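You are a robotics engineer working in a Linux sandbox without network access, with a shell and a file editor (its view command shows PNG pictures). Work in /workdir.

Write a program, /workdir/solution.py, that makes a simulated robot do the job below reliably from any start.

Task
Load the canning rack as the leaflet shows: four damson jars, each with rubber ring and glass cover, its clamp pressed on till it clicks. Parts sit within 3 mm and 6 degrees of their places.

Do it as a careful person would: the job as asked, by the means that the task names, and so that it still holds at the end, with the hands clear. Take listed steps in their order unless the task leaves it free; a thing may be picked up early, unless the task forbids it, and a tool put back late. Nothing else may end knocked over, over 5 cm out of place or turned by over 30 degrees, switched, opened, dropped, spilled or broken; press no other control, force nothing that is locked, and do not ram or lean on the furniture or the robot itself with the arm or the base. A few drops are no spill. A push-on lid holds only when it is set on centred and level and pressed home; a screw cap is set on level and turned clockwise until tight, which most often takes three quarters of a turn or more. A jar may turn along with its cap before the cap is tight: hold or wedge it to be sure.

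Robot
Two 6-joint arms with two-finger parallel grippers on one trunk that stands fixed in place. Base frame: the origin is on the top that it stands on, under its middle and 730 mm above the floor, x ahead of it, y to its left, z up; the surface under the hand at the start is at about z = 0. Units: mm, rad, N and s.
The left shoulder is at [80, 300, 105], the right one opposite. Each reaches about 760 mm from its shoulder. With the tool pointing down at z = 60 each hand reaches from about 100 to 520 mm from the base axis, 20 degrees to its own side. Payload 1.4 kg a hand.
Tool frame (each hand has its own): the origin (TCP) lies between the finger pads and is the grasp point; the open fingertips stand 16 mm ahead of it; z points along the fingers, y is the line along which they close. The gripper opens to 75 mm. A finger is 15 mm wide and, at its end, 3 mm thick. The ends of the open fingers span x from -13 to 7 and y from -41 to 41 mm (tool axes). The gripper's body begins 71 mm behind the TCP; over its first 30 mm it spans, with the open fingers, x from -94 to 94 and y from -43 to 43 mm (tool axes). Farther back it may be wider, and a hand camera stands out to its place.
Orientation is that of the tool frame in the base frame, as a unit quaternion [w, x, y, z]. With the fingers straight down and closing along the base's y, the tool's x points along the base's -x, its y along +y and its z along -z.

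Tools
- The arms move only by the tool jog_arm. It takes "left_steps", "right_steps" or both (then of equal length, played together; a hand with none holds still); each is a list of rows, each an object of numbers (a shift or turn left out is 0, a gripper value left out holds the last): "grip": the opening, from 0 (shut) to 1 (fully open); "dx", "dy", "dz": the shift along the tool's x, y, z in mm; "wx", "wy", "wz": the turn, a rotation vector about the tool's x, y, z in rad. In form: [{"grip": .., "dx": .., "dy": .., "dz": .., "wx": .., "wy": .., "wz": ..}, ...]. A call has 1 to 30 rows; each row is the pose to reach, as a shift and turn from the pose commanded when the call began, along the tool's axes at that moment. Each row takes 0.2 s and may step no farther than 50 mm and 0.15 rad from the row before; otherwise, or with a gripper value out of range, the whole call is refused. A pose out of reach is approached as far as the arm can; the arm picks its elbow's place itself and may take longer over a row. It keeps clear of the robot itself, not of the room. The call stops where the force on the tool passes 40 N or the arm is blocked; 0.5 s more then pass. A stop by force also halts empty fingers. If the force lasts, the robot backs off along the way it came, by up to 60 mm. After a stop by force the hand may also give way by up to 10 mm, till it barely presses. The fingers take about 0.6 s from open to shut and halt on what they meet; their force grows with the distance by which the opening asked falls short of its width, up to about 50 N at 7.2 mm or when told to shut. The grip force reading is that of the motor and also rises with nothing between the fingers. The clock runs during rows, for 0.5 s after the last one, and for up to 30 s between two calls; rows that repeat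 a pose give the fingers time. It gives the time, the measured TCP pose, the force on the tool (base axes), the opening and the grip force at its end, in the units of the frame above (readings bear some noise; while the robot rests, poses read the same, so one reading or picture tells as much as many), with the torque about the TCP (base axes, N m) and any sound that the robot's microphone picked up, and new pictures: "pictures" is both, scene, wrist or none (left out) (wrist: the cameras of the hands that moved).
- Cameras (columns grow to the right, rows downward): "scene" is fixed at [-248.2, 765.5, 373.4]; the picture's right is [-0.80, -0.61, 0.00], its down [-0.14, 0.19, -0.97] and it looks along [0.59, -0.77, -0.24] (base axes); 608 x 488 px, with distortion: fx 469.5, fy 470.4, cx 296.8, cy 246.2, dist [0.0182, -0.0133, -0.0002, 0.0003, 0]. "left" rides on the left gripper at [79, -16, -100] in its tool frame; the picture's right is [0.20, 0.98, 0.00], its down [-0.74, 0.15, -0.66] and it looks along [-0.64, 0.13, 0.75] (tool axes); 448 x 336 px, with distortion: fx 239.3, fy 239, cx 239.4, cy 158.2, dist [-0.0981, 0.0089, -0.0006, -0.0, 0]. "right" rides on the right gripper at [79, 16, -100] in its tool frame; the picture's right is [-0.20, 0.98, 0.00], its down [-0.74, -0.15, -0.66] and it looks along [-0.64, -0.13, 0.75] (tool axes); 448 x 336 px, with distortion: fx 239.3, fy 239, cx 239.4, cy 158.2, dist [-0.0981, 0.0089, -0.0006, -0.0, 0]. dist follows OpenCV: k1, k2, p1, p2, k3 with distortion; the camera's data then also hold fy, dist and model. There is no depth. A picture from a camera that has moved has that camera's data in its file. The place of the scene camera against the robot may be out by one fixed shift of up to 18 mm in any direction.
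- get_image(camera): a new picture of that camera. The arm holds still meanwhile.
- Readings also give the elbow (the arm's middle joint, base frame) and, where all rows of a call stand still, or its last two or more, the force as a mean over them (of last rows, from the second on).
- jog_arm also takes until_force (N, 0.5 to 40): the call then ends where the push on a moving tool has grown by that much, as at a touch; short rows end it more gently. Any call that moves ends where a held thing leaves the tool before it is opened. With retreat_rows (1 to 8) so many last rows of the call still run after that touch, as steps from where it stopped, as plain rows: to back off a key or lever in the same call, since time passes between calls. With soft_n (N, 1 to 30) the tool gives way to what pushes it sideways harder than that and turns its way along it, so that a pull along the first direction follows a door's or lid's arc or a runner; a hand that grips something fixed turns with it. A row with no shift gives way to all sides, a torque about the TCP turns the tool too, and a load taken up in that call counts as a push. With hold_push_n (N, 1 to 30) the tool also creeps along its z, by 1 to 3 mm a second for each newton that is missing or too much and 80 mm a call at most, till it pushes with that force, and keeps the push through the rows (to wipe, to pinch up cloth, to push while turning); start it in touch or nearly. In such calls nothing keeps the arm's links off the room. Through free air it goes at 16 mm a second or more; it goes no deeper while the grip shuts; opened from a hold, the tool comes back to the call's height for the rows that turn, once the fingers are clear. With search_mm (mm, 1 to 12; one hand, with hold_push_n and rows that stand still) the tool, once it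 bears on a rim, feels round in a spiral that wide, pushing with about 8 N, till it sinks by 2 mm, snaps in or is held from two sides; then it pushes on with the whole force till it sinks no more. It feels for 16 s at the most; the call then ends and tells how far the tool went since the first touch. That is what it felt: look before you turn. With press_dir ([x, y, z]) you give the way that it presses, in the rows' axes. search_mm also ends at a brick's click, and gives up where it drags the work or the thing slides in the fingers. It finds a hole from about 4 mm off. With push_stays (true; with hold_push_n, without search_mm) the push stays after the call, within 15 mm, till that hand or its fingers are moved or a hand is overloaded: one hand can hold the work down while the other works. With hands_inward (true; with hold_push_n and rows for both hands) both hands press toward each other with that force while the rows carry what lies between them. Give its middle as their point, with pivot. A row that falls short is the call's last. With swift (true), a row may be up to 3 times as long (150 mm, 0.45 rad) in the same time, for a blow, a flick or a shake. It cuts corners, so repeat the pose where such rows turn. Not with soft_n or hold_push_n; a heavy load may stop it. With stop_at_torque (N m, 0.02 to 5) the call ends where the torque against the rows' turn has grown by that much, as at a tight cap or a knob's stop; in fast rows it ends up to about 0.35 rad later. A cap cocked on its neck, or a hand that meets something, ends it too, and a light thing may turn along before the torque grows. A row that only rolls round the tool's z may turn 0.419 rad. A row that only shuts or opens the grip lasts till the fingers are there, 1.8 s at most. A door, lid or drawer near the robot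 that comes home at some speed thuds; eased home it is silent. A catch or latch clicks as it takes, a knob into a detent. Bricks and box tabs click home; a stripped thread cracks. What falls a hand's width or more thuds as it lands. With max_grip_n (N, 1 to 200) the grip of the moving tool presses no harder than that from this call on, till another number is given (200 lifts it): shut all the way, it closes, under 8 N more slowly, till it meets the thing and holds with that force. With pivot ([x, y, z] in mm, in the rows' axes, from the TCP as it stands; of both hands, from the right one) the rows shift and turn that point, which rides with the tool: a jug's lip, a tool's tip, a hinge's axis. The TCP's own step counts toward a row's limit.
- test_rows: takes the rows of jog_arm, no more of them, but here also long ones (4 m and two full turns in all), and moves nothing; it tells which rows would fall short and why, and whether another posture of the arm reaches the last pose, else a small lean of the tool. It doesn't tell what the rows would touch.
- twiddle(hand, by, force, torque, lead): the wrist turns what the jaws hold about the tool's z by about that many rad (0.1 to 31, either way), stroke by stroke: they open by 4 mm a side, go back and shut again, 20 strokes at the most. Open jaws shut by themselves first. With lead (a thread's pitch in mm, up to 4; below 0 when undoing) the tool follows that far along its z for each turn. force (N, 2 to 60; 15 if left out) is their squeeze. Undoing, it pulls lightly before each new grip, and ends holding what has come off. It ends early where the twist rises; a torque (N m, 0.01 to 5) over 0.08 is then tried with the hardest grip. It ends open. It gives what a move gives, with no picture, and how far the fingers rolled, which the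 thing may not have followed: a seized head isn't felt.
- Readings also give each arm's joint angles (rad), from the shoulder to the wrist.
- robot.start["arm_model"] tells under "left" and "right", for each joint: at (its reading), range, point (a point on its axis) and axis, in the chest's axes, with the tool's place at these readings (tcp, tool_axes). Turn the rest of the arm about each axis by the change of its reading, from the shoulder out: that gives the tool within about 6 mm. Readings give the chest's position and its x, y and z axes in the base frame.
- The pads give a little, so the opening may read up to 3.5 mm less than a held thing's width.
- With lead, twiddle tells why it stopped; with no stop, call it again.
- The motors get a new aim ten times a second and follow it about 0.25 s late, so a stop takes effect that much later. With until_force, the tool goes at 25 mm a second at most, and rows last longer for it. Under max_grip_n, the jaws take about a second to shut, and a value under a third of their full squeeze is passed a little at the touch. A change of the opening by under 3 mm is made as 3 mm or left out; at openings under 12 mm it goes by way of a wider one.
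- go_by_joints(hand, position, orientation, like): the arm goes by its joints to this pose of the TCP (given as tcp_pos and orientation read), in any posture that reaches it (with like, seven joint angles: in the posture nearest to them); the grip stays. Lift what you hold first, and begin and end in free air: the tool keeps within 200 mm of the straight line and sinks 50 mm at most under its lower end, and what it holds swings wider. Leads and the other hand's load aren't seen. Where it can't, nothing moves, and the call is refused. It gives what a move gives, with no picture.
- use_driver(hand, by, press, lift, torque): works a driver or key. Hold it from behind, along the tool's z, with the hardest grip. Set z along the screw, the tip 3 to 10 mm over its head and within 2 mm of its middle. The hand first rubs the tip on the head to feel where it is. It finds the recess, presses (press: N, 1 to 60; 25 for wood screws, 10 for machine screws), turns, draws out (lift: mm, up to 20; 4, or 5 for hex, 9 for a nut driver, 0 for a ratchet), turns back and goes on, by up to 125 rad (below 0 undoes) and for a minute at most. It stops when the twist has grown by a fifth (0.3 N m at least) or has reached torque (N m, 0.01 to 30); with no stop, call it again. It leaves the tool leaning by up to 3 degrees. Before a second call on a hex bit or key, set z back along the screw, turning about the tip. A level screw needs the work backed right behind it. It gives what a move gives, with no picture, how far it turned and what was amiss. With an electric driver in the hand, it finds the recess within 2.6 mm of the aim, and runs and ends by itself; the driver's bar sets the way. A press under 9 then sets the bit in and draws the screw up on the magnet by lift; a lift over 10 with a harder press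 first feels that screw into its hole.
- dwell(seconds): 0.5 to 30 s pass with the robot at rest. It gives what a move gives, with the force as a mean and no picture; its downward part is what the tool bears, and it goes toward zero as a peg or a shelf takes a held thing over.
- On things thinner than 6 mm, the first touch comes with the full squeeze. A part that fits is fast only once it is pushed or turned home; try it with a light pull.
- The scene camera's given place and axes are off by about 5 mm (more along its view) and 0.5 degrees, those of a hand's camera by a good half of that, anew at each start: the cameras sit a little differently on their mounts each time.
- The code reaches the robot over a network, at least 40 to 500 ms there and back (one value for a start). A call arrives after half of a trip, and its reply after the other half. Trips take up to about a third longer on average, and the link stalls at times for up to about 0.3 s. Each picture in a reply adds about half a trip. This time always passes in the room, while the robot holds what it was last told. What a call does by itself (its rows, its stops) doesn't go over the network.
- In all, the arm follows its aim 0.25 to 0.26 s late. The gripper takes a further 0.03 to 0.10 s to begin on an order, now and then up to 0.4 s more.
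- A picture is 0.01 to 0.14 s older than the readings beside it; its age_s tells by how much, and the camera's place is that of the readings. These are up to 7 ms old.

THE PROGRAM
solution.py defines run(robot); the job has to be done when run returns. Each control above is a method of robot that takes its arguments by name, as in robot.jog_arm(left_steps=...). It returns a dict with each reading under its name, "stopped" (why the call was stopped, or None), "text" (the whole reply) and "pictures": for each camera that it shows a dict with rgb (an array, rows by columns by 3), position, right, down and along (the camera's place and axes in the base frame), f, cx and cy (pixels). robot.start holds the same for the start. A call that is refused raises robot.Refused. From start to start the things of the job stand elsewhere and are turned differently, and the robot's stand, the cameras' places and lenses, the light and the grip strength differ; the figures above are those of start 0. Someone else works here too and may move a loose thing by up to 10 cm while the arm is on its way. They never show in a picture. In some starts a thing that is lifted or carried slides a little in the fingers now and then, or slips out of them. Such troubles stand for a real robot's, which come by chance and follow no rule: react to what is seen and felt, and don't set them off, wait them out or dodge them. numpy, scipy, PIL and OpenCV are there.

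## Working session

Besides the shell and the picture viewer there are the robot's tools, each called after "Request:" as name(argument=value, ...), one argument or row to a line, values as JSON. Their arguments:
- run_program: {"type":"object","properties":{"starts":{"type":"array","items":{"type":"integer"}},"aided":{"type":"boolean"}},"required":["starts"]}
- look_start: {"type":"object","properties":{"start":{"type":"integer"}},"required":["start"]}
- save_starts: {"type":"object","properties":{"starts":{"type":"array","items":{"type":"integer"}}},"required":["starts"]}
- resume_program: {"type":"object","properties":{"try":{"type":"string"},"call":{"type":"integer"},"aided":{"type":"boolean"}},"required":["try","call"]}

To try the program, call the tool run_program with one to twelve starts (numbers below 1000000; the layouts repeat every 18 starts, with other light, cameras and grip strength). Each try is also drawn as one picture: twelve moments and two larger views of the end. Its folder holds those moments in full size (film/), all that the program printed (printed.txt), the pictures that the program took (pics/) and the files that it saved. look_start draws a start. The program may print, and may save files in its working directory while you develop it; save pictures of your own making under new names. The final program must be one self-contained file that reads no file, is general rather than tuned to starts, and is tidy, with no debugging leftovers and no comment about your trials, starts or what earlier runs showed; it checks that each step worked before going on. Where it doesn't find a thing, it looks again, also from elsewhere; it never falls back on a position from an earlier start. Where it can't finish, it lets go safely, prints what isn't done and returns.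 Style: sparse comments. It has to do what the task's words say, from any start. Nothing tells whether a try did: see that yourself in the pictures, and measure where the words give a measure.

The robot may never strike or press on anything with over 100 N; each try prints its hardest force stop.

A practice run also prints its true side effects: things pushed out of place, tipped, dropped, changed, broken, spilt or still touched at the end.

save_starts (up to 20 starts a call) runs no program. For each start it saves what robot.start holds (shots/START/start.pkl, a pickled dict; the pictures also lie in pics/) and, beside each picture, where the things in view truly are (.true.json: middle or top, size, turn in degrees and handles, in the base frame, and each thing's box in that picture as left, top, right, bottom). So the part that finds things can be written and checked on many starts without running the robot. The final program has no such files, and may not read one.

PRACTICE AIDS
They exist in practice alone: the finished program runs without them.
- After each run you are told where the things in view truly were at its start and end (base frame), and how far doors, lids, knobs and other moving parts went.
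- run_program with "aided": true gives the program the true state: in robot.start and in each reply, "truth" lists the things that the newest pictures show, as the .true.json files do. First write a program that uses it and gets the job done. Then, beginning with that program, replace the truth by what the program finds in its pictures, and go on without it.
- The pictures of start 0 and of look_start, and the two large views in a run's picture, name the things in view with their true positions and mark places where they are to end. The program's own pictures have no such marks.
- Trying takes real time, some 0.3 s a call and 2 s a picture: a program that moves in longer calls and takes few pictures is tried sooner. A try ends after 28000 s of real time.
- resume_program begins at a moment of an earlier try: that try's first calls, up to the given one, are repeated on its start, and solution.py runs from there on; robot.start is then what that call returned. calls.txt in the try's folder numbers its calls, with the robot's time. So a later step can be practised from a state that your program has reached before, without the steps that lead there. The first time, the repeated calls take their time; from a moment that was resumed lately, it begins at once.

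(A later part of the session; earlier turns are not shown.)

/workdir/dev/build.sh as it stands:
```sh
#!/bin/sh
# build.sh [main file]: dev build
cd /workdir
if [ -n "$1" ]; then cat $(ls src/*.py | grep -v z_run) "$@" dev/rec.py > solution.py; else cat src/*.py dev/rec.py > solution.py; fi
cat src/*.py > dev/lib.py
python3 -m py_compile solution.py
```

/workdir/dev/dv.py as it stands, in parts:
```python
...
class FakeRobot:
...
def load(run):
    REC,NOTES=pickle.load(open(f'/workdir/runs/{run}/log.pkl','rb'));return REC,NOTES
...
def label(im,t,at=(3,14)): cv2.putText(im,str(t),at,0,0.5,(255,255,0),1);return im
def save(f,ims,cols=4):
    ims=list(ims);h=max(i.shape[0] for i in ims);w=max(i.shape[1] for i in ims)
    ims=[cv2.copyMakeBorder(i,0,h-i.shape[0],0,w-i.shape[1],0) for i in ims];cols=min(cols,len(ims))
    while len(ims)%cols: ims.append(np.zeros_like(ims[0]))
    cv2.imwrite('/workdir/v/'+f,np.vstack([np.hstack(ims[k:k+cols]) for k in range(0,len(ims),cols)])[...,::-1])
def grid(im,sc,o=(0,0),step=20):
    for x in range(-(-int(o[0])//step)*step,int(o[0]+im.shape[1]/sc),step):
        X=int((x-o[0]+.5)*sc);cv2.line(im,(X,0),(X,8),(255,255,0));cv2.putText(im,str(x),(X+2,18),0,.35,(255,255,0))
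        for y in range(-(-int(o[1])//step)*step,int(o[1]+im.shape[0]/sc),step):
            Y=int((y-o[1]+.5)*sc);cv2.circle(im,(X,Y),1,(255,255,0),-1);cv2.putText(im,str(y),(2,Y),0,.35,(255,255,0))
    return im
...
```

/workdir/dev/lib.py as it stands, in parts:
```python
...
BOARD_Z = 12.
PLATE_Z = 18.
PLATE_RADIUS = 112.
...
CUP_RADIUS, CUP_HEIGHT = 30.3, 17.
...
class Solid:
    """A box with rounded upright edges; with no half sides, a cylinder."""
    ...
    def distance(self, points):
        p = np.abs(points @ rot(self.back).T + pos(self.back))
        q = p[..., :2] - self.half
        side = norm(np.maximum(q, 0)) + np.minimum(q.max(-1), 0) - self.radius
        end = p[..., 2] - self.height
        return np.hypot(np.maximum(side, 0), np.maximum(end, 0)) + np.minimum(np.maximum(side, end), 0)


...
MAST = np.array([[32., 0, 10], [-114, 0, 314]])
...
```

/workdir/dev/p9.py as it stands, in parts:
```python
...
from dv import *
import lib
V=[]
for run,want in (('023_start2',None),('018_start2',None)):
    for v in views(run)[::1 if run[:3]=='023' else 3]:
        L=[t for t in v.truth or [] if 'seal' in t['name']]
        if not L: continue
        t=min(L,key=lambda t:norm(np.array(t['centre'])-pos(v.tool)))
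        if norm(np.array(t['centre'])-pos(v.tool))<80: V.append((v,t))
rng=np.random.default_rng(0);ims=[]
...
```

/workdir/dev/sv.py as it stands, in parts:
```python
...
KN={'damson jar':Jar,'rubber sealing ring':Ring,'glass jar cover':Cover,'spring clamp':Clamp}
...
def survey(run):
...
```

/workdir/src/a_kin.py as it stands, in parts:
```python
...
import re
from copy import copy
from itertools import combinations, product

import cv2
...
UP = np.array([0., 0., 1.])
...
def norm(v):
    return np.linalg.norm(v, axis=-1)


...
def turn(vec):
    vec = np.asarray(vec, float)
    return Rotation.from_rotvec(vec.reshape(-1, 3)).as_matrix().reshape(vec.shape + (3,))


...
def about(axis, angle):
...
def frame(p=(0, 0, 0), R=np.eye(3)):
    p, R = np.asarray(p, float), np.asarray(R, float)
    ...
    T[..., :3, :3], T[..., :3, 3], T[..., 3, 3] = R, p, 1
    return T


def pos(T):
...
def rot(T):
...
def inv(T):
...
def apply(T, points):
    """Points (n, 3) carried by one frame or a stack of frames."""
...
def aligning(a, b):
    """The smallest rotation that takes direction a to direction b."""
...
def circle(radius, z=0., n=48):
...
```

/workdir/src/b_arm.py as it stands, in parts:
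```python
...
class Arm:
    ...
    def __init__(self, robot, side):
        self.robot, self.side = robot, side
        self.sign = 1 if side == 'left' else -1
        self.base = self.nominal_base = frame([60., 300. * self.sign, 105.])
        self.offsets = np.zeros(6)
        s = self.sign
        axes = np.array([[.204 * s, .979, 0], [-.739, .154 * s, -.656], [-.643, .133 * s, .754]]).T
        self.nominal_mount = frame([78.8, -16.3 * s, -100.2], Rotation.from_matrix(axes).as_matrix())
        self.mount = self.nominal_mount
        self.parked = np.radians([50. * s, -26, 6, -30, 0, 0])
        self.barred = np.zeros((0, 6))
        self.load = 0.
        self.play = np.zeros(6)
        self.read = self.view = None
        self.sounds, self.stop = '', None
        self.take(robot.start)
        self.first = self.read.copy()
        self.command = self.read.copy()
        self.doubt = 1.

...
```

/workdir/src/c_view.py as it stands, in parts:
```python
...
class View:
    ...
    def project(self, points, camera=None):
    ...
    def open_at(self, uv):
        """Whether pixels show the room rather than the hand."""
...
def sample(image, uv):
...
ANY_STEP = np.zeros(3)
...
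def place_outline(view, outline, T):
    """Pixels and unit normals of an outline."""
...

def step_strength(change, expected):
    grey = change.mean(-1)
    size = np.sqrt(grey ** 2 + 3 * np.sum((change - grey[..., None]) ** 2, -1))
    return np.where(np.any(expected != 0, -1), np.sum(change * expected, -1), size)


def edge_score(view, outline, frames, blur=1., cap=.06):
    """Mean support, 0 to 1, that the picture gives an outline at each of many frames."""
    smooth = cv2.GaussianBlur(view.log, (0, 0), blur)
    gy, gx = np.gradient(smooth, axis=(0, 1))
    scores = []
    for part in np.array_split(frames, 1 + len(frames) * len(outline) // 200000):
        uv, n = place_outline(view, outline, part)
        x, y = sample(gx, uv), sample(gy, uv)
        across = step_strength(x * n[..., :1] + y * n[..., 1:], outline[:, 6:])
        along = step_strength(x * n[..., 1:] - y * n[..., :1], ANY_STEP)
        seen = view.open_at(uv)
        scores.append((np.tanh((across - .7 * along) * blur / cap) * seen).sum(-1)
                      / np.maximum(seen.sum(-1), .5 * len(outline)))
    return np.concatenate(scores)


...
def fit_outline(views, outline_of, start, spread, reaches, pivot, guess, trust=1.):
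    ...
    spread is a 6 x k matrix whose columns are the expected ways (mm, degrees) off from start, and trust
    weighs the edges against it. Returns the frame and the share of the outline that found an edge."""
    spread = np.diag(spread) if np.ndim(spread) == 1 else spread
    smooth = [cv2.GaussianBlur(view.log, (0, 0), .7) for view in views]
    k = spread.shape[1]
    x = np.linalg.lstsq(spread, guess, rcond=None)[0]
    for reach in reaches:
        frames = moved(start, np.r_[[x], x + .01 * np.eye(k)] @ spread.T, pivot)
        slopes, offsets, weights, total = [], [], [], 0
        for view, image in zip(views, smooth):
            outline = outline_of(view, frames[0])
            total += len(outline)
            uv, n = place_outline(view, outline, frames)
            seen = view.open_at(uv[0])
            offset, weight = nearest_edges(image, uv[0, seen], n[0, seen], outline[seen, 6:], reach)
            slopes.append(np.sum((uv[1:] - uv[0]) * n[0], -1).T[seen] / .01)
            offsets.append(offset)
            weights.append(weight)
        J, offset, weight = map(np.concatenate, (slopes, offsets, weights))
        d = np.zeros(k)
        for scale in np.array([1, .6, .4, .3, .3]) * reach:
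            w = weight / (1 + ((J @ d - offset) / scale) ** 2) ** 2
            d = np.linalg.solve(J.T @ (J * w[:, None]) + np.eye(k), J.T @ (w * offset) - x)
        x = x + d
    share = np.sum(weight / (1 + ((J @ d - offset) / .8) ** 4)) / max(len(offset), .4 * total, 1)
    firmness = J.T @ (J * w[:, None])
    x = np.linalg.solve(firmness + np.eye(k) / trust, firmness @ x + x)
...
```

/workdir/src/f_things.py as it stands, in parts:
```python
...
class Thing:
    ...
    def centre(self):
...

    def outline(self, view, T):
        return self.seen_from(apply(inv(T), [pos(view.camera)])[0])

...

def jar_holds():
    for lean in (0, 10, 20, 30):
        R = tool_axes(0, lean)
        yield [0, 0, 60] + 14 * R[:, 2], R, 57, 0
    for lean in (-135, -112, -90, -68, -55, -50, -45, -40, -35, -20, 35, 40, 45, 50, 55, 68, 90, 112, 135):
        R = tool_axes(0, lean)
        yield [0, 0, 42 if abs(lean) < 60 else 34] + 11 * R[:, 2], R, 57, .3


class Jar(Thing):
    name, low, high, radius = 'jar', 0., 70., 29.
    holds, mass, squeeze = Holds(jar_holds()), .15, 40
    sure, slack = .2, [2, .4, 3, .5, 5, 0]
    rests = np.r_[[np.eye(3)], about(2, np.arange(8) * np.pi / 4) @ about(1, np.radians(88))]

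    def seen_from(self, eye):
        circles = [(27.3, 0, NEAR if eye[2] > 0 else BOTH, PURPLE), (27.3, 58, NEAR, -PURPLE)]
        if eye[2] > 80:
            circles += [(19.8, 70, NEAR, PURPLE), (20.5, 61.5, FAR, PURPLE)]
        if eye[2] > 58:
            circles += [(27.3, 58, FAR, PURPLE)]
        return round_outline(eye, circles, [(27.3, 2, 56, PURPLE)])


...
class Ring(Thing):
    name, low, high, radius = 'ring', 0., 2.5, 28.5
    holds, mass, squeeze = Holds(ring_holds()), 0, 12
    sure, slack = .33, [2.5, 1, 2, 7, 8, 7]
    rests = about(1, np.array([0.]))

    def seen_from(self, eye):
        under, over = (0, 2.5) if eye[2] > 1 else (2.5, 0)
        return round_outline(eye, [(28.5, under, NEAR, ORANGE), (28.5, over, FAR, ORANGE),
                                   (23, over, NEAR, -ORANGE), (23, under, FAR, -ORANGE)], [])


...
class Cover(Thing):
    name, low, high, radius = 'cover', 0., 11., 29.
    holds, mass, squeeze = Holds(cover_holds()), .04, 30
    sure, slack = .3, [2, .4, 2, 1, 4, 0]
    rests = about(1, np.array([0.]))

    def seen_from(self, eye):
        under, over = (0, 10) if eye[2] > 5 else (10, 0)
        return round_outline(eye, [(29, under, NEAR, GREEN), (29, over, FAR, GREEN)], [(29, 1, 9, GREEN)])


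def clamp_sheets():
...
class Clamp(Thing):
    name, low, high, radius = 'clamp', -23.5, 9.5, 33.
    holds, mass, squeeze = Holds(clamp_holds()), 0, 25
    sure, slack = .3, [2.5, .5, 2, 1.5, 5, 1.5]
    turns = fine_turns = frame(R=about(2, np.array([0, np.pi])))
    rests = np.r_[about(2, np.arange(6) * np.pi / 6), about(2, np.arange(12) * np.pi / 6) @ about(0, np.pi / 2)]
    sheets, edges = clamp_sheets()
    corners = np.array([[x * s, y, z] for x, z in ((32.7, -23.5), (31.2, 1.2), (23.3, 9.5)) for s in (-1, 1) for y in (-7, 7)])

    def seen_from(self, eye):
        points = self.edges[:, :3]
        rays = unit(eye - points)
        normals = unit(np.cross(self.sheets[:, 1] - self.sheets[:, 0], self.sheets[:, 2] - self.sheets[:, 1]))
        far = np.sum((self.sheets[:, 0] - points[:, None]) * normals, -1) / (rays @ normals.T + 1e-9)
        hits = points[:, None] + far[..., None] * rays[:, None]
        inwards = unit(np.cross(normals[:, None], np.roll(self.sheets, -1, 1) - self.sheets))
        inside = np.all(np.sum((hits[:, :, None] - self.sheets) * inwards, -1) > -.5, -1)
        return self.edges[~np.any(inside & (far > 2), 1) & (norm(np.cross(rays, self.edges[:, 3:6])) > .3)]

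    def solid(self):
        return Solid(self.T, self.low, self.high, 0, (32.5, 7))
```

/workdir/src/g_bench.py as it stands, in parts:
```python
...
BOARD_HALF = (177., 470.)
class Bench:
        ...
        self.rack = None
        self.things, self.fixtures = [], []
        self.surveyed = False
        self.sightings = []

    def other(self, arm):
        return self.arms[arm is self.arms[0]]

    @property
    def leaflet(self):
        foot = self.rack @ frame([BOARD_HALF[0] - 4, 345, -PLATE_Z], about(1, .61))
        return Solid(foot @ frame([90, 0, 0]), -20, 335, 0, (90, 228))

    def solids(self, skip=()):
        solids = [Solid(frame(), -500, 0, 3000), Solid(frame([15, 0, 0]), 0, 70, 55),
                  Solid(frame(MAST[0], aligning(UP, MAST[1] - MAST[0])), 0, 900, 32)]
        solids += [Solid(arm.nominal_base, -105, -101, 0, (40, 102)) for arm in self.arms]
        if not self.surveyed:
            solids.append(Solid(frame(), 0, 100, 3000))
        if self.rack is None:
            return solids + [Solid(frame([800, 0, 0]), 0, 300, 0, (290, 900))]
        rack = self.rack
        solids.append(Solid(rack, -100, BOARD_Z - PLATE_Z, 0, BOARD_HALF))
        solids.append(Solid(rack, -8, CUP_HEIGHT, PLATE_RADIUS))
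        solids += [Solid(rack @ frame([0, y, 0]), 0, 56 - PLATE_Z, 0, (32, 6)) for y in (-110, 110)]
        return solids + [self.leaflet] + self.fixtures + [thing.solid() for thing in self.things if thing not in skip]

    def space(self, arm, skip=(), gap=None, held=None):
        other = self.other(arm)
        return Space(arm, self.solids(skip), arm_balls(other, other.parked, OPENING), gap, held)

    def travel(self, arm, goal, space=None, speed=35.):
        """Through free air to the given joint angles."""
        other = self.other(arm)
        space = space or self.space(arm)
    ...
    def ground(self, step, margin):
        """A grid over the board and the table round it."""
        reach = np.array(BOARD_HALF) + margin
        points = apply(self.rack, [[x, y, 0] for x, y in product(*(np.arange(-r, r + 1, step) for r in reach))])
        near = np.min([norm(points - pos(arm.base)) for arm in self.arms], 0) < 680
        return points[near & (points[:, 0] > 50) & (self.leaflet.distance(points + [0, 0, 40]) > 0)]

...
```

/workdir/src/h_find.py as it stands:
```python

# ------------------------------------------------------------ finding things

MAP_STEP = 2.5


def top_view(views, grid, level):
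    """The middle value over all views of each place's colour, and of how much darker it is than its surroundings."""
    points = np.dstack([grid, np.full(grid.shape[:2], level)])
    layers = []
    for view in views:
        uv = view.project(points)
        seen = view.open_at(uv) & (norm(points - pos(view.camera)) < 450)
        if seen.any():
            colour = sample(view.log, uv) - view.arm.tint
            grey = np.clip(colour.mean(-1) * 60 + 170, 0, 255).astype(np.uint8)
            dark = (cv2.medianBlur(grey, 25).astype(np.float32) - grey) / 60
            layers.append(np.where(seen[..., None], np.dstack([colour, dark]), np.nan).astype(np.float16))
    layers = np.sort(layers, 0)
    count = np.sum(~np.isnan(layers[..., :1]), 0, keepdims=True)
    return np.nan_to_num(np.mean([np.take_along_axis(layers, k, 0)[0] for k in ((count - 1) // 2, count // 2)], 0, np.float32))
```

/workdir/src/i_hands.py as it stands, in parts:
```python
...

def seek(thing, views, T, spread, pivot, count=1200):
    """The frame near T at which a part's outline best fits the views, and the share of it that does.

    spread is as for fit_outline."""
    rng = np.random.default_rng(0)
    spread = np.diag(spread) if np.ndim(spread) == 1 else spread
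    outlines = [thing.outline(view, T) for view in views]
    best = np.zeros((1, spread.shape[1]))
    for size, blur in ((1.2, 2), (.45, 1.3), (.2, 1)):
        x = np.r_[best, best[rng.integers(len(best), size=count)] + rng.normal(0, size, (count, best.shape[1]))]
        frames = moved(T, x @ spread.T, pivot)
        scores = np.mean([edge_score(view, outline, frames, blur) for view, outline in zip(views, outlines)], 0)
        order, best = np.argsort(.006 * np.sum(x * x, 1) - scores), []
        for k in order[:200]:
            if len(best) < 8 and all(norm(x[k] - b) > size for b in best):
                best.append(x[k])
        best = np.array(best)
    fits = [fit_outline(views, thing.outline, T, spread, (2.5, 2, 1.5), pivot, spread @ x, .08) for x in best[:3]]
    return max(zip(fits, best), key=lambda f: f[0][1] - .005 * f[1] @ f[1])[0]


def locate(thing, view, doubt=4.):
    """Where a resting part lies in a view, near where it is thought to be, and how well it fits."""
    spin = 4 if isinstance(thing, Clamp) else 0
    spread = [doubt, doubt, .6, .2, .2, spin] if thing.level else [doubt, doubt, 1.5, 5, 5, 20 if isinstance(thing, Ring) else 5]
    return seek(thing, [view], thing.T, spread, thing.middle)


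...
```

View /workdir/v/a.png

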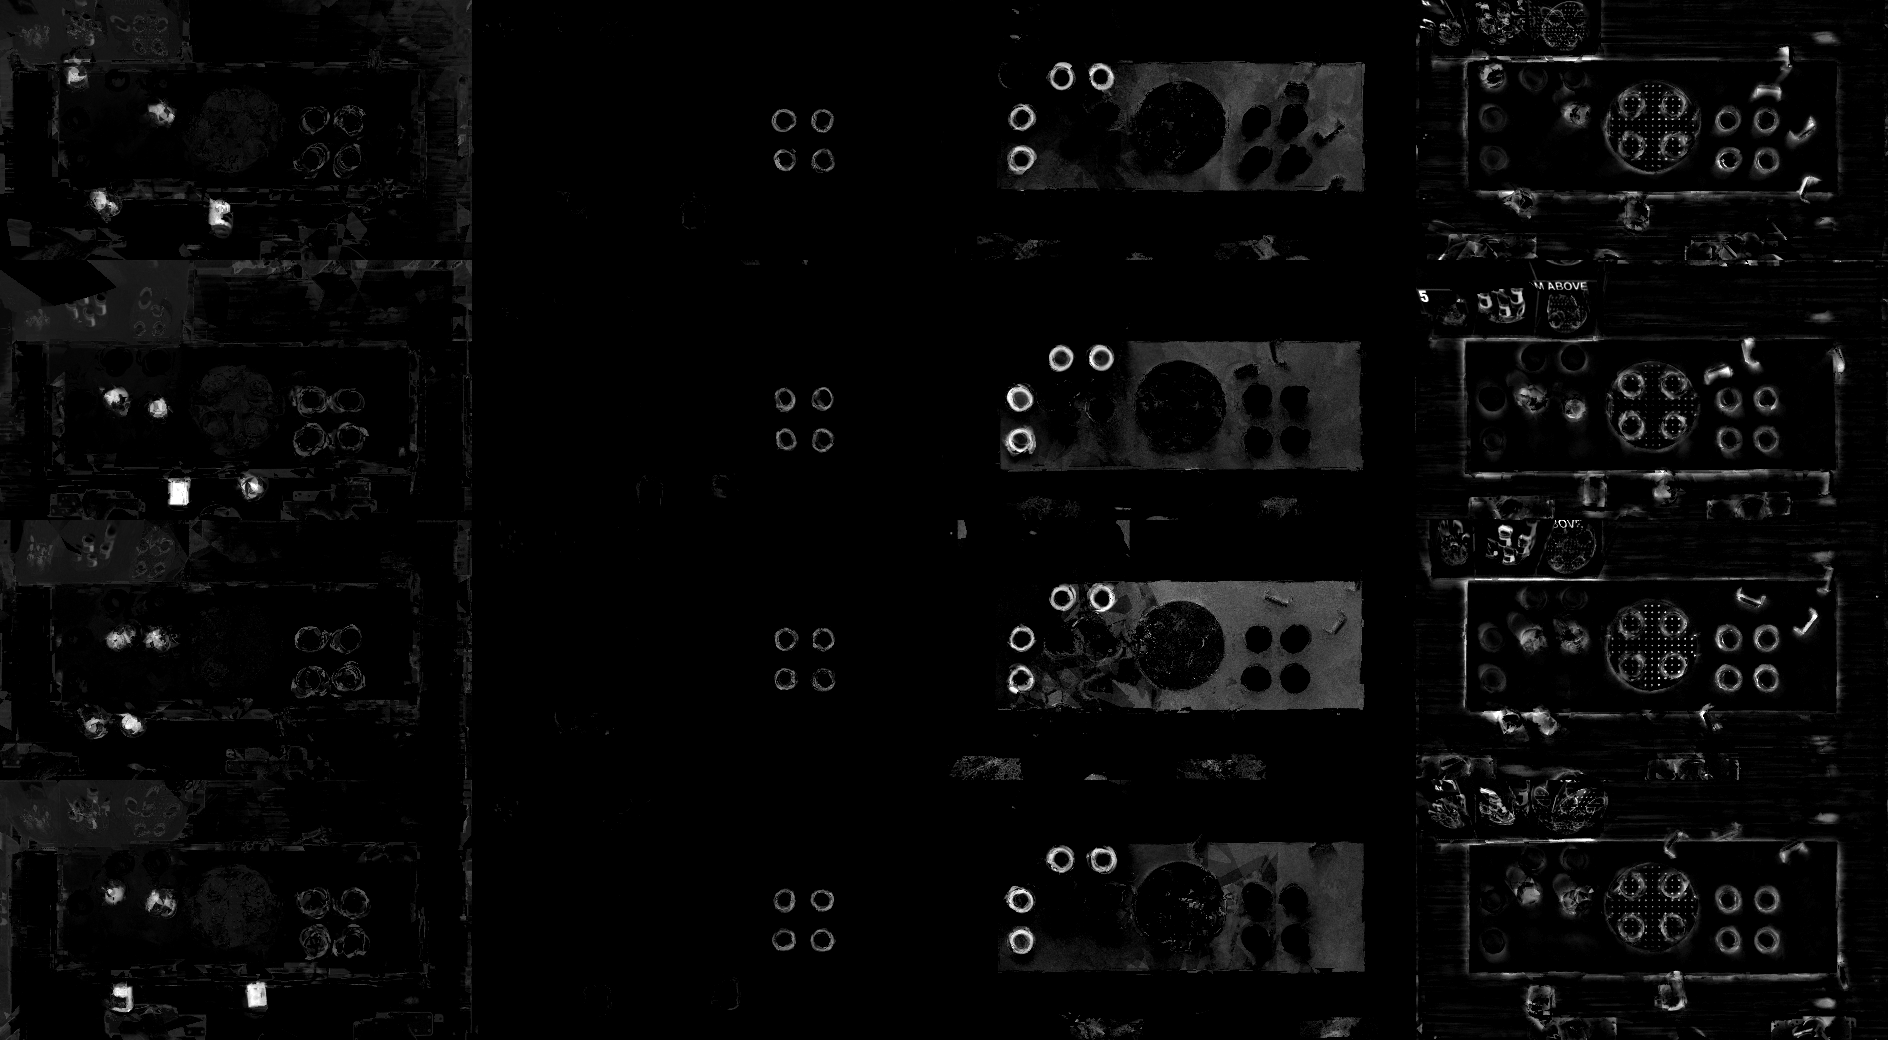

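```bash
cd /workdir && python3 - <<'E'
p='src/c_view.py';s=open(p).read()
s=s.replace('''    smooth = cv2.GaussianBlur(view.log, (0, 0), blur)
    gy, gx = np.gradient(smooth, axis=(0, 1))
    scores = []
    for part in np.array_split(frames, 1 + len(frames) * len(outline) // 200000):
        uv, n = place_outline(view, outline, part)
        x, y = sample(gx, uv), sample(gy, uv)
        across = step_strength(x * n[..., :1] + y * n[..., 1:], outline[:, 6:])
        along = step_strength(x * n[..., 1:] - y * n[..., :1], ANY_STEP)
        seen = view.open_at(uv)
        scores.append((np.tanh((across - .7 * along) * blur / cap) * seen).sum(-1)
                      / np.maximum(seen.sum(-1), .5 * len(outline)))
    return np.concatenate(scores)
''','''    parts = np.array_split(frames, 1 + len(frames) * len(outline) // 100000)
    return np.concatenate([support(view, outline, *place_outline(view, outline, part), blur, cap) for part in parts])
''')
s=s.replace('''def edge_score(view''','''@lru_cache(24)
def slopes(view, blur):
    gy, gx = np.gradient(cv2.GaussianBlur(view.log, (0, 0), blur) * blur, axis=(0, 1))
    return gx, gy


def support(view, outline, uv, normals, blur, cap=.06):
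    x, y = (sample(g, uv) for g in slopes(view, blur))
    nx, ny = normals[..., :1].astype(np.float32), normals[..., 1:].astype(np.float32)
    across = step_strength(x * nx + y * ny, outline[:, 6:])
    along = step_size(x * ny - y * nx)
    seen = view.open_at(uv)
    return (np.tanh((across - .7 * along) / cap) * seen).sum(-1) / np.maximum(seen.sum(-1), .5 * len(outline))


def edge_score(view''')
s=s.replace('''def step_strength(change, expected):
    grey = change.mean(-1)
    size = np.sqrt(grey ** 2 + 3 * np.sum((change - grey[..., None]) ** 2, -1))
    return np.where(np.any(expected != 0, -1), np.sum(change * expected, -1), size)
''','''def step_size(change):
    r, g, b = np.moveaxis(change, -1, 0)
    return np.sqrt(((r + g + b) / 3) ** 2 + (r - g) ** 2 + (g - b) ** 2 + (b - r) ** 2)


def step_strength(change, expected):
    return np.einsum('...i,...i', change, expected.astype(np.float32)) if expected.any() else step_size(change)
''')
s=s.replace("slopes, offsets, weights, total = [], [], [], 0","rates, offsets, weights, total = [], [], [], 0").replace("slopes.append(np.sum","rates.append(np.sum").replace("(slopes, offsets, weights))","(rates, offsets, weights))")
open(p,'w').write(s)
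p='src/a_kin.py';s=open(p).read()
s=s.replace("from copy import copy\n","from copy import copy\nfrom functools import lru_cache\n")
open(p,'w').write(s)
p='src/b_arm.py';s=open(p).read()
s=s.replace("        self.load = 0.\n","        self.load, self.tint = 0., np.zeros(3)\n",1)
open(p,'w').write(s)

# move seek to the finding file
p='src/i_hands.py';s=open(p).read()
a,b=s.index('def seek('),s.index('def locate(')
seek=s[a:b];open(p,'w').write(s[:a]+s[b:])
open('src/h_find.py','w').write('''

# ------------------------------------------------------------ finding things

MAP_STEP = 2.5


'''+seek+'''def top_view(views, grid, level):
    """Each place's colour, and how much darker it is than its surroundings: the middle value over all views."""
    points = np.dstack([grid, np.full(grid.shape[:2], level)])
    layers = [np.full(grid.shape[:2] + (4,), np.inf, np.float16)]
    for view in views:
        uv = view.project(points)
        seen = view.open_at(uv) & (norm(points - pos(view.camera)) < 450)
        if seen.any():
            colour = sample(view.log, uv) - view.arm.tint
            grey = np.clip(colour.mean(-1) * 60 + 170, 0, 255).astype(np.uint8)
            dark = (cv2.medianBlur(grey, 25).astype(np.float32) - grey) / 60
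            layers.append(np.where(seen[..., None], np.dstack([colour, dark]), np.inf).astype(np.float16))
    layers = np.sort(layers, 0)
    count = np.sum(layers[..., :1] < np.inf, 0, keepdims=True)
    middle = [np.take_along_axis(layers, k, 0)[0].astype(np.float32) for k in ((count - 1) // 2, count // 2)]
    return np.where(count[0] > 0, (middle[0] + middle[1]) / 2, 0)


def blurred(image, mm):
    return cv2.GaussianBlur(image, (0, 0), mm / MAP_STEP)


def hoops(image, radius):
    """How much a map is higher along a circle round each place than beside that circle."""
    g = np.arange(-16, 17) * MAP_STEP
    off = np.hypot(g, g[:, None]) - radius
    narrow, wide = (np.exp(-(off / width) ** 2) for width in (5, 11))
    return cv2.filter2D(image, -1, narrow / narrow.sum() - wide / wide.sum())


def likeness(kind, picture):
    """A map that peaks where a part of some kind may lie."""
    r, g, b, dark = np.moveaxis(picture, -1, 0)
    if kind is Jar:
        return blurred(np.clip(np.minimum(r - g, b - g + .1), 0, .4), 13)
    if kind is Ring:
        return blurred(hoops(np.clip(np.minimum(r - g - .25, g - b), 0, .3), 25.7), 2)
    if kind is Cover:
        return blurred(hoops(np.clip(g - r, -.05, .2), 25), 2)
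    marks = np.dstack([dark, r - b])
    unlike = [norm(marks - ndimage.median_filter(marks, size)) for size in ((61, 1, 1), (1, 61, 1))]
    return blurred(np.clip(np.minimum(*unlike), 0, .5), 11)


def clear_views(views, point, count):
    """The nearest views that have most of a point's surroundings in sight."""
    def merit(view):
        return np.mean(view.open_at(view.project(point + circle(28, 0, 12)))) ** 3 / norm(pos(view.camera) - point)

    return sorted((view for view in views if merit(view) > 1 / 1000), key=merit)[-count:]


class Finder(Bench):
    def floor(self, points):
        own = (points - pos(self.rack)) @ rot(self.rack)
        return np.where(norm(own[..., :2]) < PLATE_RADIUS, PLATE_Z, BOARD_Z * np.all(np.abs(own[..., :2]) < BOARD_HALF, -1))

    def balance(self, views):
        """Takes the board's colour as each camera's grey."""
        points = self.ground(20, -20) + [0, 0, BOARD_Z - PLATE_Z]
        for arm in self.arms:
            pixels = [(view, view.project(points)) for view in views if view.arm is arm]
            arm.tint = np.median(np.concatenate([sample(view.log, uv)[view.open_at(uv)] for view, uv in pixels]), 0)

    def spots(self, kind, views, count, level=None):
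        """The likeliest places for a kind of part, leaving out those of parts already known."""
        axes = (np.arange(-half - 150, half + 150, MAP_STEP) for half in BOARD_HALF)
        own = np.stack(np.meshgrid(*axes, [0], indexing='ij'), -1)[:, :, 0]
        points = apply(self.rack, own)
        level = kind.usual_level if level is None else level
        merit = likeness(kind, top_view(views, points[..., :2], level))
        points[..., 2] = level
        for solid in self.furniture + [thing.solid() for thing in self.things]:
            merit = merit * (solid.distance(points) > 9)
        merit = merit * np.where(norm(own) < PLATE_RADIUS + 15, .4, 1)
        places = []
        while len(places) < count and merit.max() > kind.faint:
            places.append(points[np.unravel_index(merit.argmax(), merit.shape)])
            merit = merit * (norm(points - places[-1]) > 38)
        return places

    def postures(self, kind, place):
        """Turns and lifts with which a part may lie at a place, also leaning on the board's edge."""
        own = apply(inv(self.rack), [place])[0]
        postures = list(kind.postures)
        for axis in (0, 1):
            if abs(abs(own[axis]) - BOARD_HALF[axis]) < 40:
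                hinge = np.cross(UP, self.rack[:3, axis] * np.sign(own[axis]))
                postures += [(turn(hinge * np.radians(lean)) @ R, 0) for lean in kind.leans
                             for R, lift in kind.postures if not lift]
        return postures

    def recognise(self, kind, place, views, reach=15.):
        """The part of some kind that best fits the views near a place, its score, and that of its best rival."""
        thing, views = kind(None), clear_views(views, place, 5)
        if not views:
            return thing, 0., 0.
        steps = np.arange(-reach, reach + 1, 3.)
        places = np.array([place + [x, y, 0] for x, y in product(steps, steps) if np.hypot(x, y) <= reach + 1])
        found = []
        for R, lift in self.postures(kind, place):
            frames = frame(places - R @ thing.centre, R)
            skin = apply(frames, thing.skin)
            frames[:, 2, 3] += (self.floor(skin) - skin[..., 2]).max(1) + lift
            middle, scores = frames[len(frames) // 2], 0
            for view in views:
                outline = thing.outline(view, middle)[::2]
                uv, normals = place_outline(view, outline, middle)
                ends = view.project(apply(frames, [thing.centre]))
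                scores = scores + support(view, outline, uv + ends - ends[len(ends) // 2], normals, 1.5)
            found.append((scores.max(), frames[scores.argmax()]))
        fits = []
        for _, T in sorted(found, key=lambda f: -f[0]):
            if len(fits) < 5 and all(thing.apart(T, F) > 6 for F, _, _ in fits):
                fits.append((T, *self.refine(thing, views, T)))
        _, thing.T, score = max(fits, key=lambda f: f[2])
        return thing, score, max([s for _, T, s in fits if thing.apart(T, thing.T) > 7], default=0.)

    def refine(self, thing, views, T):
        thing.T = T
        spin = 0 if thing.tilt < 4 and not isinstance(thing, Clamp) else 4
        T, _ = seek(thing, views, T, [2, 2, .7, .3, .3, spin] if thing.level else [2, 2, 2, 5, 5, 4], thing.middle, 250)
        return T, np.mean([edge_score(view, thing.outline(view, T), T[None]) for view in views])
''')

p='src/g_bench.py';s=open(p).read()
a,b=s.index('    @property\n    def leaflet'),s.index('    def space(')
s=s[:a]+'''    @property
    def furniture(self):
        """The robot's mast and feet, and the leaflet."""
        solids = [Solid(frame([15, 0, 0]), 0, 70, 55), Solid(frame(MAST[0], aligning(UP, MAST[1] - MAST[0])), 0, 900, 32)]
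        solids += [Solid(arm.nominal_base, -105, -101, 0, (40, 102)) for arm in self.arms]
        if self.rack is None:
            return solids + [Solid(frame([800, 0, 0]), 0, 300, 0, (290, 900))]
        foot = self.rack @ frame([BOARD_HALF[0] - 4, 345, -PLATE_Z], about(1, .61))
        return solids + [Solid(foot @ frame([90, 0, 0]), -20, 335, 0, (90, 228))]

    def solids(self, skip=()):
        solids = [Solid(frame(), -500, 0 if self.surveyed else 100, 3000)] + self.furniture
        if self.rack is not None:
            solids.append(Solid(self.rack, -100, BOARD_Z - PLATE_Z, 0, BOARD_HALF))
            solids.append(Solid(self.rack, -8, CUP_HEIGHT, PLATE_RADIUS))
            solids += [Solid(self.rack @ frame([0, y, 0]), 0, 56 - PLATE_Z, 0, (32, 6)) for y in (-110, 110)]
        return solids + self.fixtures + [thing.solid() for thing in self.things if thing not in skip]

'''+s[b:]
s=s.replace("return points[near & (points[:, 0] > 50) & (self.leaflet.distance(points + [0, 0, 40]) > 0)]","return points[near & (points[:, 0] > 50) & np.all([s.distance(points + [0, 0, 40]) > 0 for s in self.furniture], 0)]")
open(p,'w').write(s)

p='src/f_things.py';s=open(p).read()
s=s.replace('''    def outline(self, view, T):''','''    @property
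    def skin(self):
        return np.concatenate([circle(self.radius - .8, z, 24) for z in (self.low, self.centre[2], self.high)])

    def apart(self, A, B):
        """About how far (mm) it would move from one frame to another, its symmetry aside."""
        C = inv(A) @ B
        axes = [1, 0, 1] if len(self.turns) == 2 else [0, 0, 1]
        spin = np.abs(np.abs(rot(C).diagonal()) * [1, 0, 0] + rot(C).diagonal() * [0, 0, 1] - 1) @ axes
        return norm(apply(C, [self.centre])[0] - self.centre) + self.radius * np.sqrt(2 * spin)

    def outline(self, view, T):''')
s=s.replace('''def jar_holds():''','''def spun(count, R, lift=0, span=360):
    return [(about(2, np.radians(span * k / count)) @ R, lift) for k in range(count)]


def jar_holds():''')
s=s.replace('''@ about(1, np.radians(88))]
''','''@ about(1, np.radians(88))]
    postures, leans = spun(1, np.eye(3)) + spun(30, rests[1]), (14,)
    usual_level, faint = 45., .05
''')
s=s.replace('''    sure, slack = .33, [2.5, 1, 2, 7, 8, 7]
    rests = about(1, np.array([0.]))
''','''    sure, slack = .33, [2.5, 1, 2, 7, 8, 7]
    rests = about(1, np.array([0.]))
    postures, leans = spun(1, rests[0]) + spun(1, rests[0], 14) + spun(8, about(1, .24)) + spun(12, about(1, .49)), ()
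    usual_level, faint = 22., .008
''')
s=s.replace('''    sure, slack = .3, [2, .4, 2, 1, 4, 0]
    rests = about(1, np.array([0.]))
''','''    sure, slack = .3, [2, .4, 2, 1, 4, 0]
    rests = about(1, np.array([0.]))
    postures, leans = spun(1, rests[0]) + spun(1, rests[0], 11) + spun(8, about(1, .3)), ()
    usual_level, faint = 26., .006
''')
s=s.replace("sure, slack = .3, [2.5, .5, 2, 1.5, 5, 1.5]","sure, slack = .3, [2, .5, 2, 1, 2, 1]")
s=s.replace('''    sheets, edges = clamp_sheets()
''','''    postures = spun(30, about(0, np.pi / 2)) + spun(15, np.eye(3), 0, 180) + spun(15, about(0, np.pi), 0, 180)
    leans, usual_level, faint = (14, 28), 14., .04
    sheets, edges = clamp_sheets()
    skin = edges[::2, :3]
''')
open(p,'w').write(s)
E
cat > dev/p12.py <<'E'
import sys,time;sys.path.insert(0,'/workdir/dev')
from sv import *
def bench(run):
    V,rack,T,C=survey(run);B=Finder(FakeRobot(load(run)[0][0][2]));B.rack=rack
    for v in V: v.arm=B.arms[v.arm.side=='right']
    B.balance(V);return B,V,T,C
if __name__=='__main__':
  for run in sys.argv[1:]:
    B,V,T,C=bench(run);print(run)
    for K,n in((Jar,5),(Ring,5),(Cover,5),(Clamp,9)):
        t0=time.time();out=[];fs=[]
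        for p in B.spots(K,V,n):
            th,s,r=B.recognise(K,p,V);t=min([t for t in T if KN[t['name']] is K],key=lambda t:norm((t['c']-p)[:2]))
            d=norm((t['c']-p)[:2]);fs.append((s,th))
            out.append(f"{s:.2f}/{r:.2f}"+(f"(d{d:.0f} e{norm(th.middle-t['c']):.0f} t{th.tilt-t['tilt']:.0f})" if d<30 else 'X'))
        B.things+=[th for s,th in sorted(fs,key=lambda f:-f[0])[:4]]
        print(' ',K.name,f'{time.time()-t0:.0f}s',*out)
E
dev/build.sh; export OMP_NUM_THREADS=1; (python3 dev/p12.py 029_start18 029_start26 > /tmp/a &  python3 dev/p12.py 029_start29 029_start21 >/tmp/b; wait); cat /tmp/a /tmp/b
```

```text
029_start18
  jar 3s 0.09/-0.00(d15 e3 t0) 0.19/-0.06(d13 e2 t-0) 0.25/-0.10(d11 e3 t0) 0.23/-0.06(d6 e0 t0) -0.10/-0.10(d25 e28 t-0)
  ring 3s 0.71/0.00(d3 e1 t0) 0.73/0.00(d3 e2 t0) 0.68/0.65(d2 e1 t0) 0.62/0.00(d4 e1 t0) -0.16/-0.17X
  cover 3s 0.42/0.36(d5 e2 t0) 0.42/0.00(d3 e3 t0) 0.35/0.00(d1 e4 t7) 0.31/0.29(d3 e3 t0) 0.01/-0.00X
  clamp 10s 0.55/0.54X 0.54/0.53X 0.47/0.47X 0.48/0.48X 0.58/0.47(d20 e2 t0) 0.00/0.00X 0.56/0.47(d16 e3 t-1) 0.66/0.42(d21 e3 t-0) 0.64/0.35(d19 e2 t-0)
029_start26
  jar 4s 0.08/0.08(d4 e17 t-0) 0.06/-0.09(d14 e1 t0) 0.24/-0.04(d3 e1 t0) 0.19/0.15(d8 e2 t0) -0.13/-0.15X
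  ring 4s 0.69/0.00(d1 e1 t0) 0.47/0.34(d2 e1 t0) 0.69/0.41(d1 e2 t0) 0.63/0.23(d3 e1 t0) -0.06/-0.06X
  cover 3s 0.37/0.35(d6 e6 t10) 0.40/0.35(d3 e2 t0) 0.33/0.32(d5 e7 t0) 0.36/0.35(d5 e5 t6) -0.05/-0.05X
  clamp 9s 0.53/0.51X 0.51/0.50X 0.55/0.54X 0.49/0.45X 0.67/0.00(d14 e3 t-2) 0.00/0.00X 0.53/0.45(d23 e2 t0) 0.56/0.53X 0.56/0.36(d21 e3 t0)
029_start29
  jar 4s 0.16/-0.10(d7 e2 t0) 0.17/-0.07(d1 e2 t0) 0.11/-0.12(d8 e2 t0) 0.22/-0.07(d5 e2 t1) -0.20/-0.21X
  ring 4s 0.32/0.17(d3 e1 t0) 0.65/0.00(d3 e1 t4) 0.55/0.00(d3 e1 t0) 0.64/0.00(d3 e1 t0) -0.21/-0.22X
  cover 3s 0.41/0.40(d3 e3 t0) 0.38/0.36(d3 e1 t0) 0.31/0.30(d3 e3 t9) 0.35/0.31(d3 e2 t0) -0.05/-0.07X
  clamp 11s 0.62/0.61X 0.60/0.60X 0.57/0.53X 0.52/0.49X 0.53/0.50X 0.40/0.38X 0.37/0.36X 0.61/0.53(d25 e4 t-4) 0.56/0.53(d15 e1 t0)
029_start21
  jar 4s 0.00/-0.03(d5 e3 t-0) 0.18/0.16(d18 e15 t-6) 0.13/-0.08(d6 e3 t0) 0.18/-0.09(d8 e3 t0) -0.00/-0.14(d21 e7 t0)
  ring 4s 0.68/0.00(d2 e2 t2) 0.71/0.00(d2 e1 t0) 0.67/0.00(d2 e0 t0) 0.61/0.42(d1 e1 t0) -0.22/-0.24X
  cover 2s 0.37/0.35(d1 e1 t0) 0.44/0.00(d3 e3 t0) 0.28/0.00(d1 e2 t0) 0.39/0.35(d4 e3 t0) -0.04/-0.04X
  clamp 9s 0.53/0.52X 0.57/0.56X 0.52/0.51X 0.52/0.51X 0.36/0.36X 0.27/0.27X 0.52/0.51X 0.28/0.28X 0.00/0.00X
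```

```bash
cd /workdir && cat > dev/p13.py <<'E'
import sys,time;sys.path.insert(0,'/workdir/dev')
from p12 import *
ims=[]
for run in sys.argv[1:]:
    B,V,T,C=bench(run)
    for t in T:
        K=KN[t['name']]
        if K is not Clamp: th=K(None);th.T=frame(t['c']-th.centre);B.things.append(th)
    axes = (np.arange(-half - 150, half + 150, MAP_STEP) for half in BOARD_HALF)
    own = np.stack(np.meshgrid(*axes, [0], indexing='ij'), -1)[:, :, 0];P=apply(B.rack,own)
    pic=top_view(V,P[...,:2],14.);m=likeness(Clamp,pic)
    a=np.clip(np.exp(pic[...,:3])*170,0,255).astype(np.uint8);b=cv2.cvtColor(np.clip(m*700,0,255).astype(np.uint8),cv2.COLOR_GRAY2RGB)
    def px(p): i,j=np.unravel_index(norm(P[...,:2]-p[:2]).argmin(),m.shape);return int(j),int(i)
    for k,p in enumerate(B.spots(Clamp,V,12)): label(b,k,px(p))
    for t in T:
        if 'clamp' in t['name']: cv2.circle(b,px(t['c']),14,(0,255,0))
    ims+=[a,b]
save('a.png',ims,4)
E
python3 dev/p13.py 029_start18 029_start26 029_start29 029_start21 029_start25 029_start27
```

```text
(no output)
```

View /workdir/v/a.png

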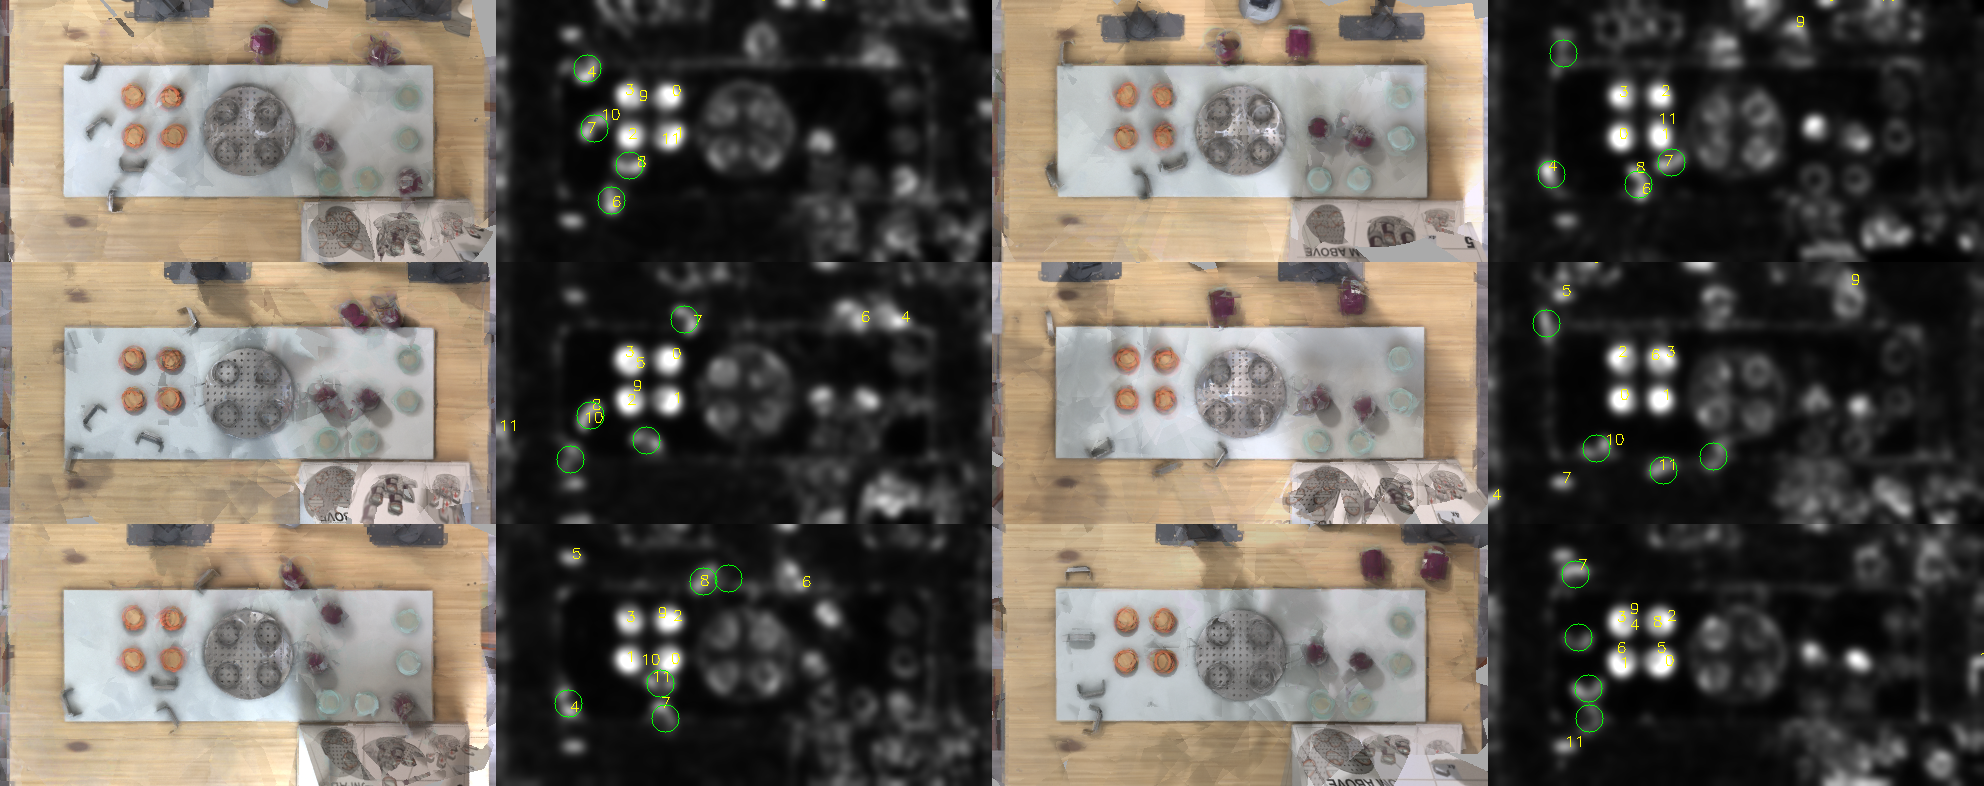

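```bash
cd /workdir && python3 - <<'E'
p='src/h_find.py';s=open(p).read()
a,b=s.index('def top_view('),s.index('def clear_views(')
s=s[:a]+'''def blurred(image, mm):
    return cv2.GaussianBlur(image, (0, 0), mm / MAP_STEP)


def hoops(image, radius):
    """How much a map is higher along a circle round each place than beside that circle."""
    g = np.arange(-16, 17) * MAP_STEP
    off = np.hypot(g, g[:, None]) - radius
    narrow, wide = (np.exp(-(off / width) ** 2) for width in (5, 11))
    return blurred(cv2.filter2D(image, -1, narrow / narrow.sum() - wide / wide.sum()), 2)


def likeness(kind, colour, seen):
    """A map that peaks where a part of some kind may lie, from one picture laid flat on the bench."""
    r, g, b = np.moveaxis(colour, -1, 0)
    if kind is Jar:
        return blurred(np.clip(np.minimum(r - g, b - g + .1), 0, .4) * seen, 13)
    if kind is Ring:
        return hoops(np.clip(np.minimum(r - g - .25, g - b), 0, .3) * seen, 25.7)
    if kind is Cover:
        return hoops(np.clip(g - r, -.05, .2) * seen, 25)
    x, y = np.gradient(r + g + b)
    weight = cv2.erode(seen, np.ones((3, 3))) / (x * x + y * y + .1)
    xx, xy, yy = (blurred(v * weight, 13) for v in (x * x, x * y, y * y))
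    return (xx + yy) / 2 - np.hypot((xx - yy) / 2, xy)


'''+s[b:]
a,b=s.index('        level = kind.usual_level'),s.index('        places = []')
s=s[:a]+'''        points[..., 2] = kind.usual_level if level is None else level
        free = np.all([solid.distance(points) > 12 for solid in self.furniture + self.fixtures], 0)
        for thing in self.things:
            free &= thing.solid().distance(np.dstack([points[..., :2], np.full(free.shape, thing.middle[2])])) > 8
        total, weight = np.zeros(free.shape), 1.
        for view in views:
            uv = view.project(points)
            seen = (view.open_at(uv) & (norm(points - pos(view.camera)) < 450)).astype(np.float32)
            if seen.any():
                total += likeness(kind, sample(view.log, uv) - view.arm.tint.astype(np.float32), seen * free)
                weight += blurred(seen, 13)
        merit = free * total / weight * np.where(norm(own) < PLATE_RADIUS + 25, .25, 1)
'''+s[b:]
open(p,'w').write(s)
p='dev/p13.py';s=open(p).read()
s=s.replace("B.things.append(th)","B.things.append(th);B.fixtures+=[] if K is Jar else [Solid(th.T,-14,5,30 if K is Ring else 19)]")
a,b=s.index("    pic=top_view"),s.index("    def px")
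s=s[:a]+'''    import lib
    def tr(f,e,a):
        if e=='call': return tr if f.f_code.co_name=='spots' else None
        if e=='line' and 'merit' in f.f_locals and 'm' not in G: G['m']=f.f_locals['merit'].copy()
        return tr
    G={};sys.settrace(tr);S=B.spots(Clamp,V,10);sys.settrace(None);m=G['m']
    b=cv2.cvtColor(np.clip(m*2500,0,255).astype(np.uint8),cv2.COLOR_GRAY2RGB)
'''+s[b:].replace("B.spots(Clamp,V,12)","S").replace("[a,b]","[b]")
open(p,'w').write(s)
E
sed -i 's/(14, 28), 14., .04/(14, 28), 18., .01/' src/f_things.py; dev/build.sh; python3 dev/p13.py $(ls runs | grep 029_) 028_start3 028_start14
```

```text
(no output)
```

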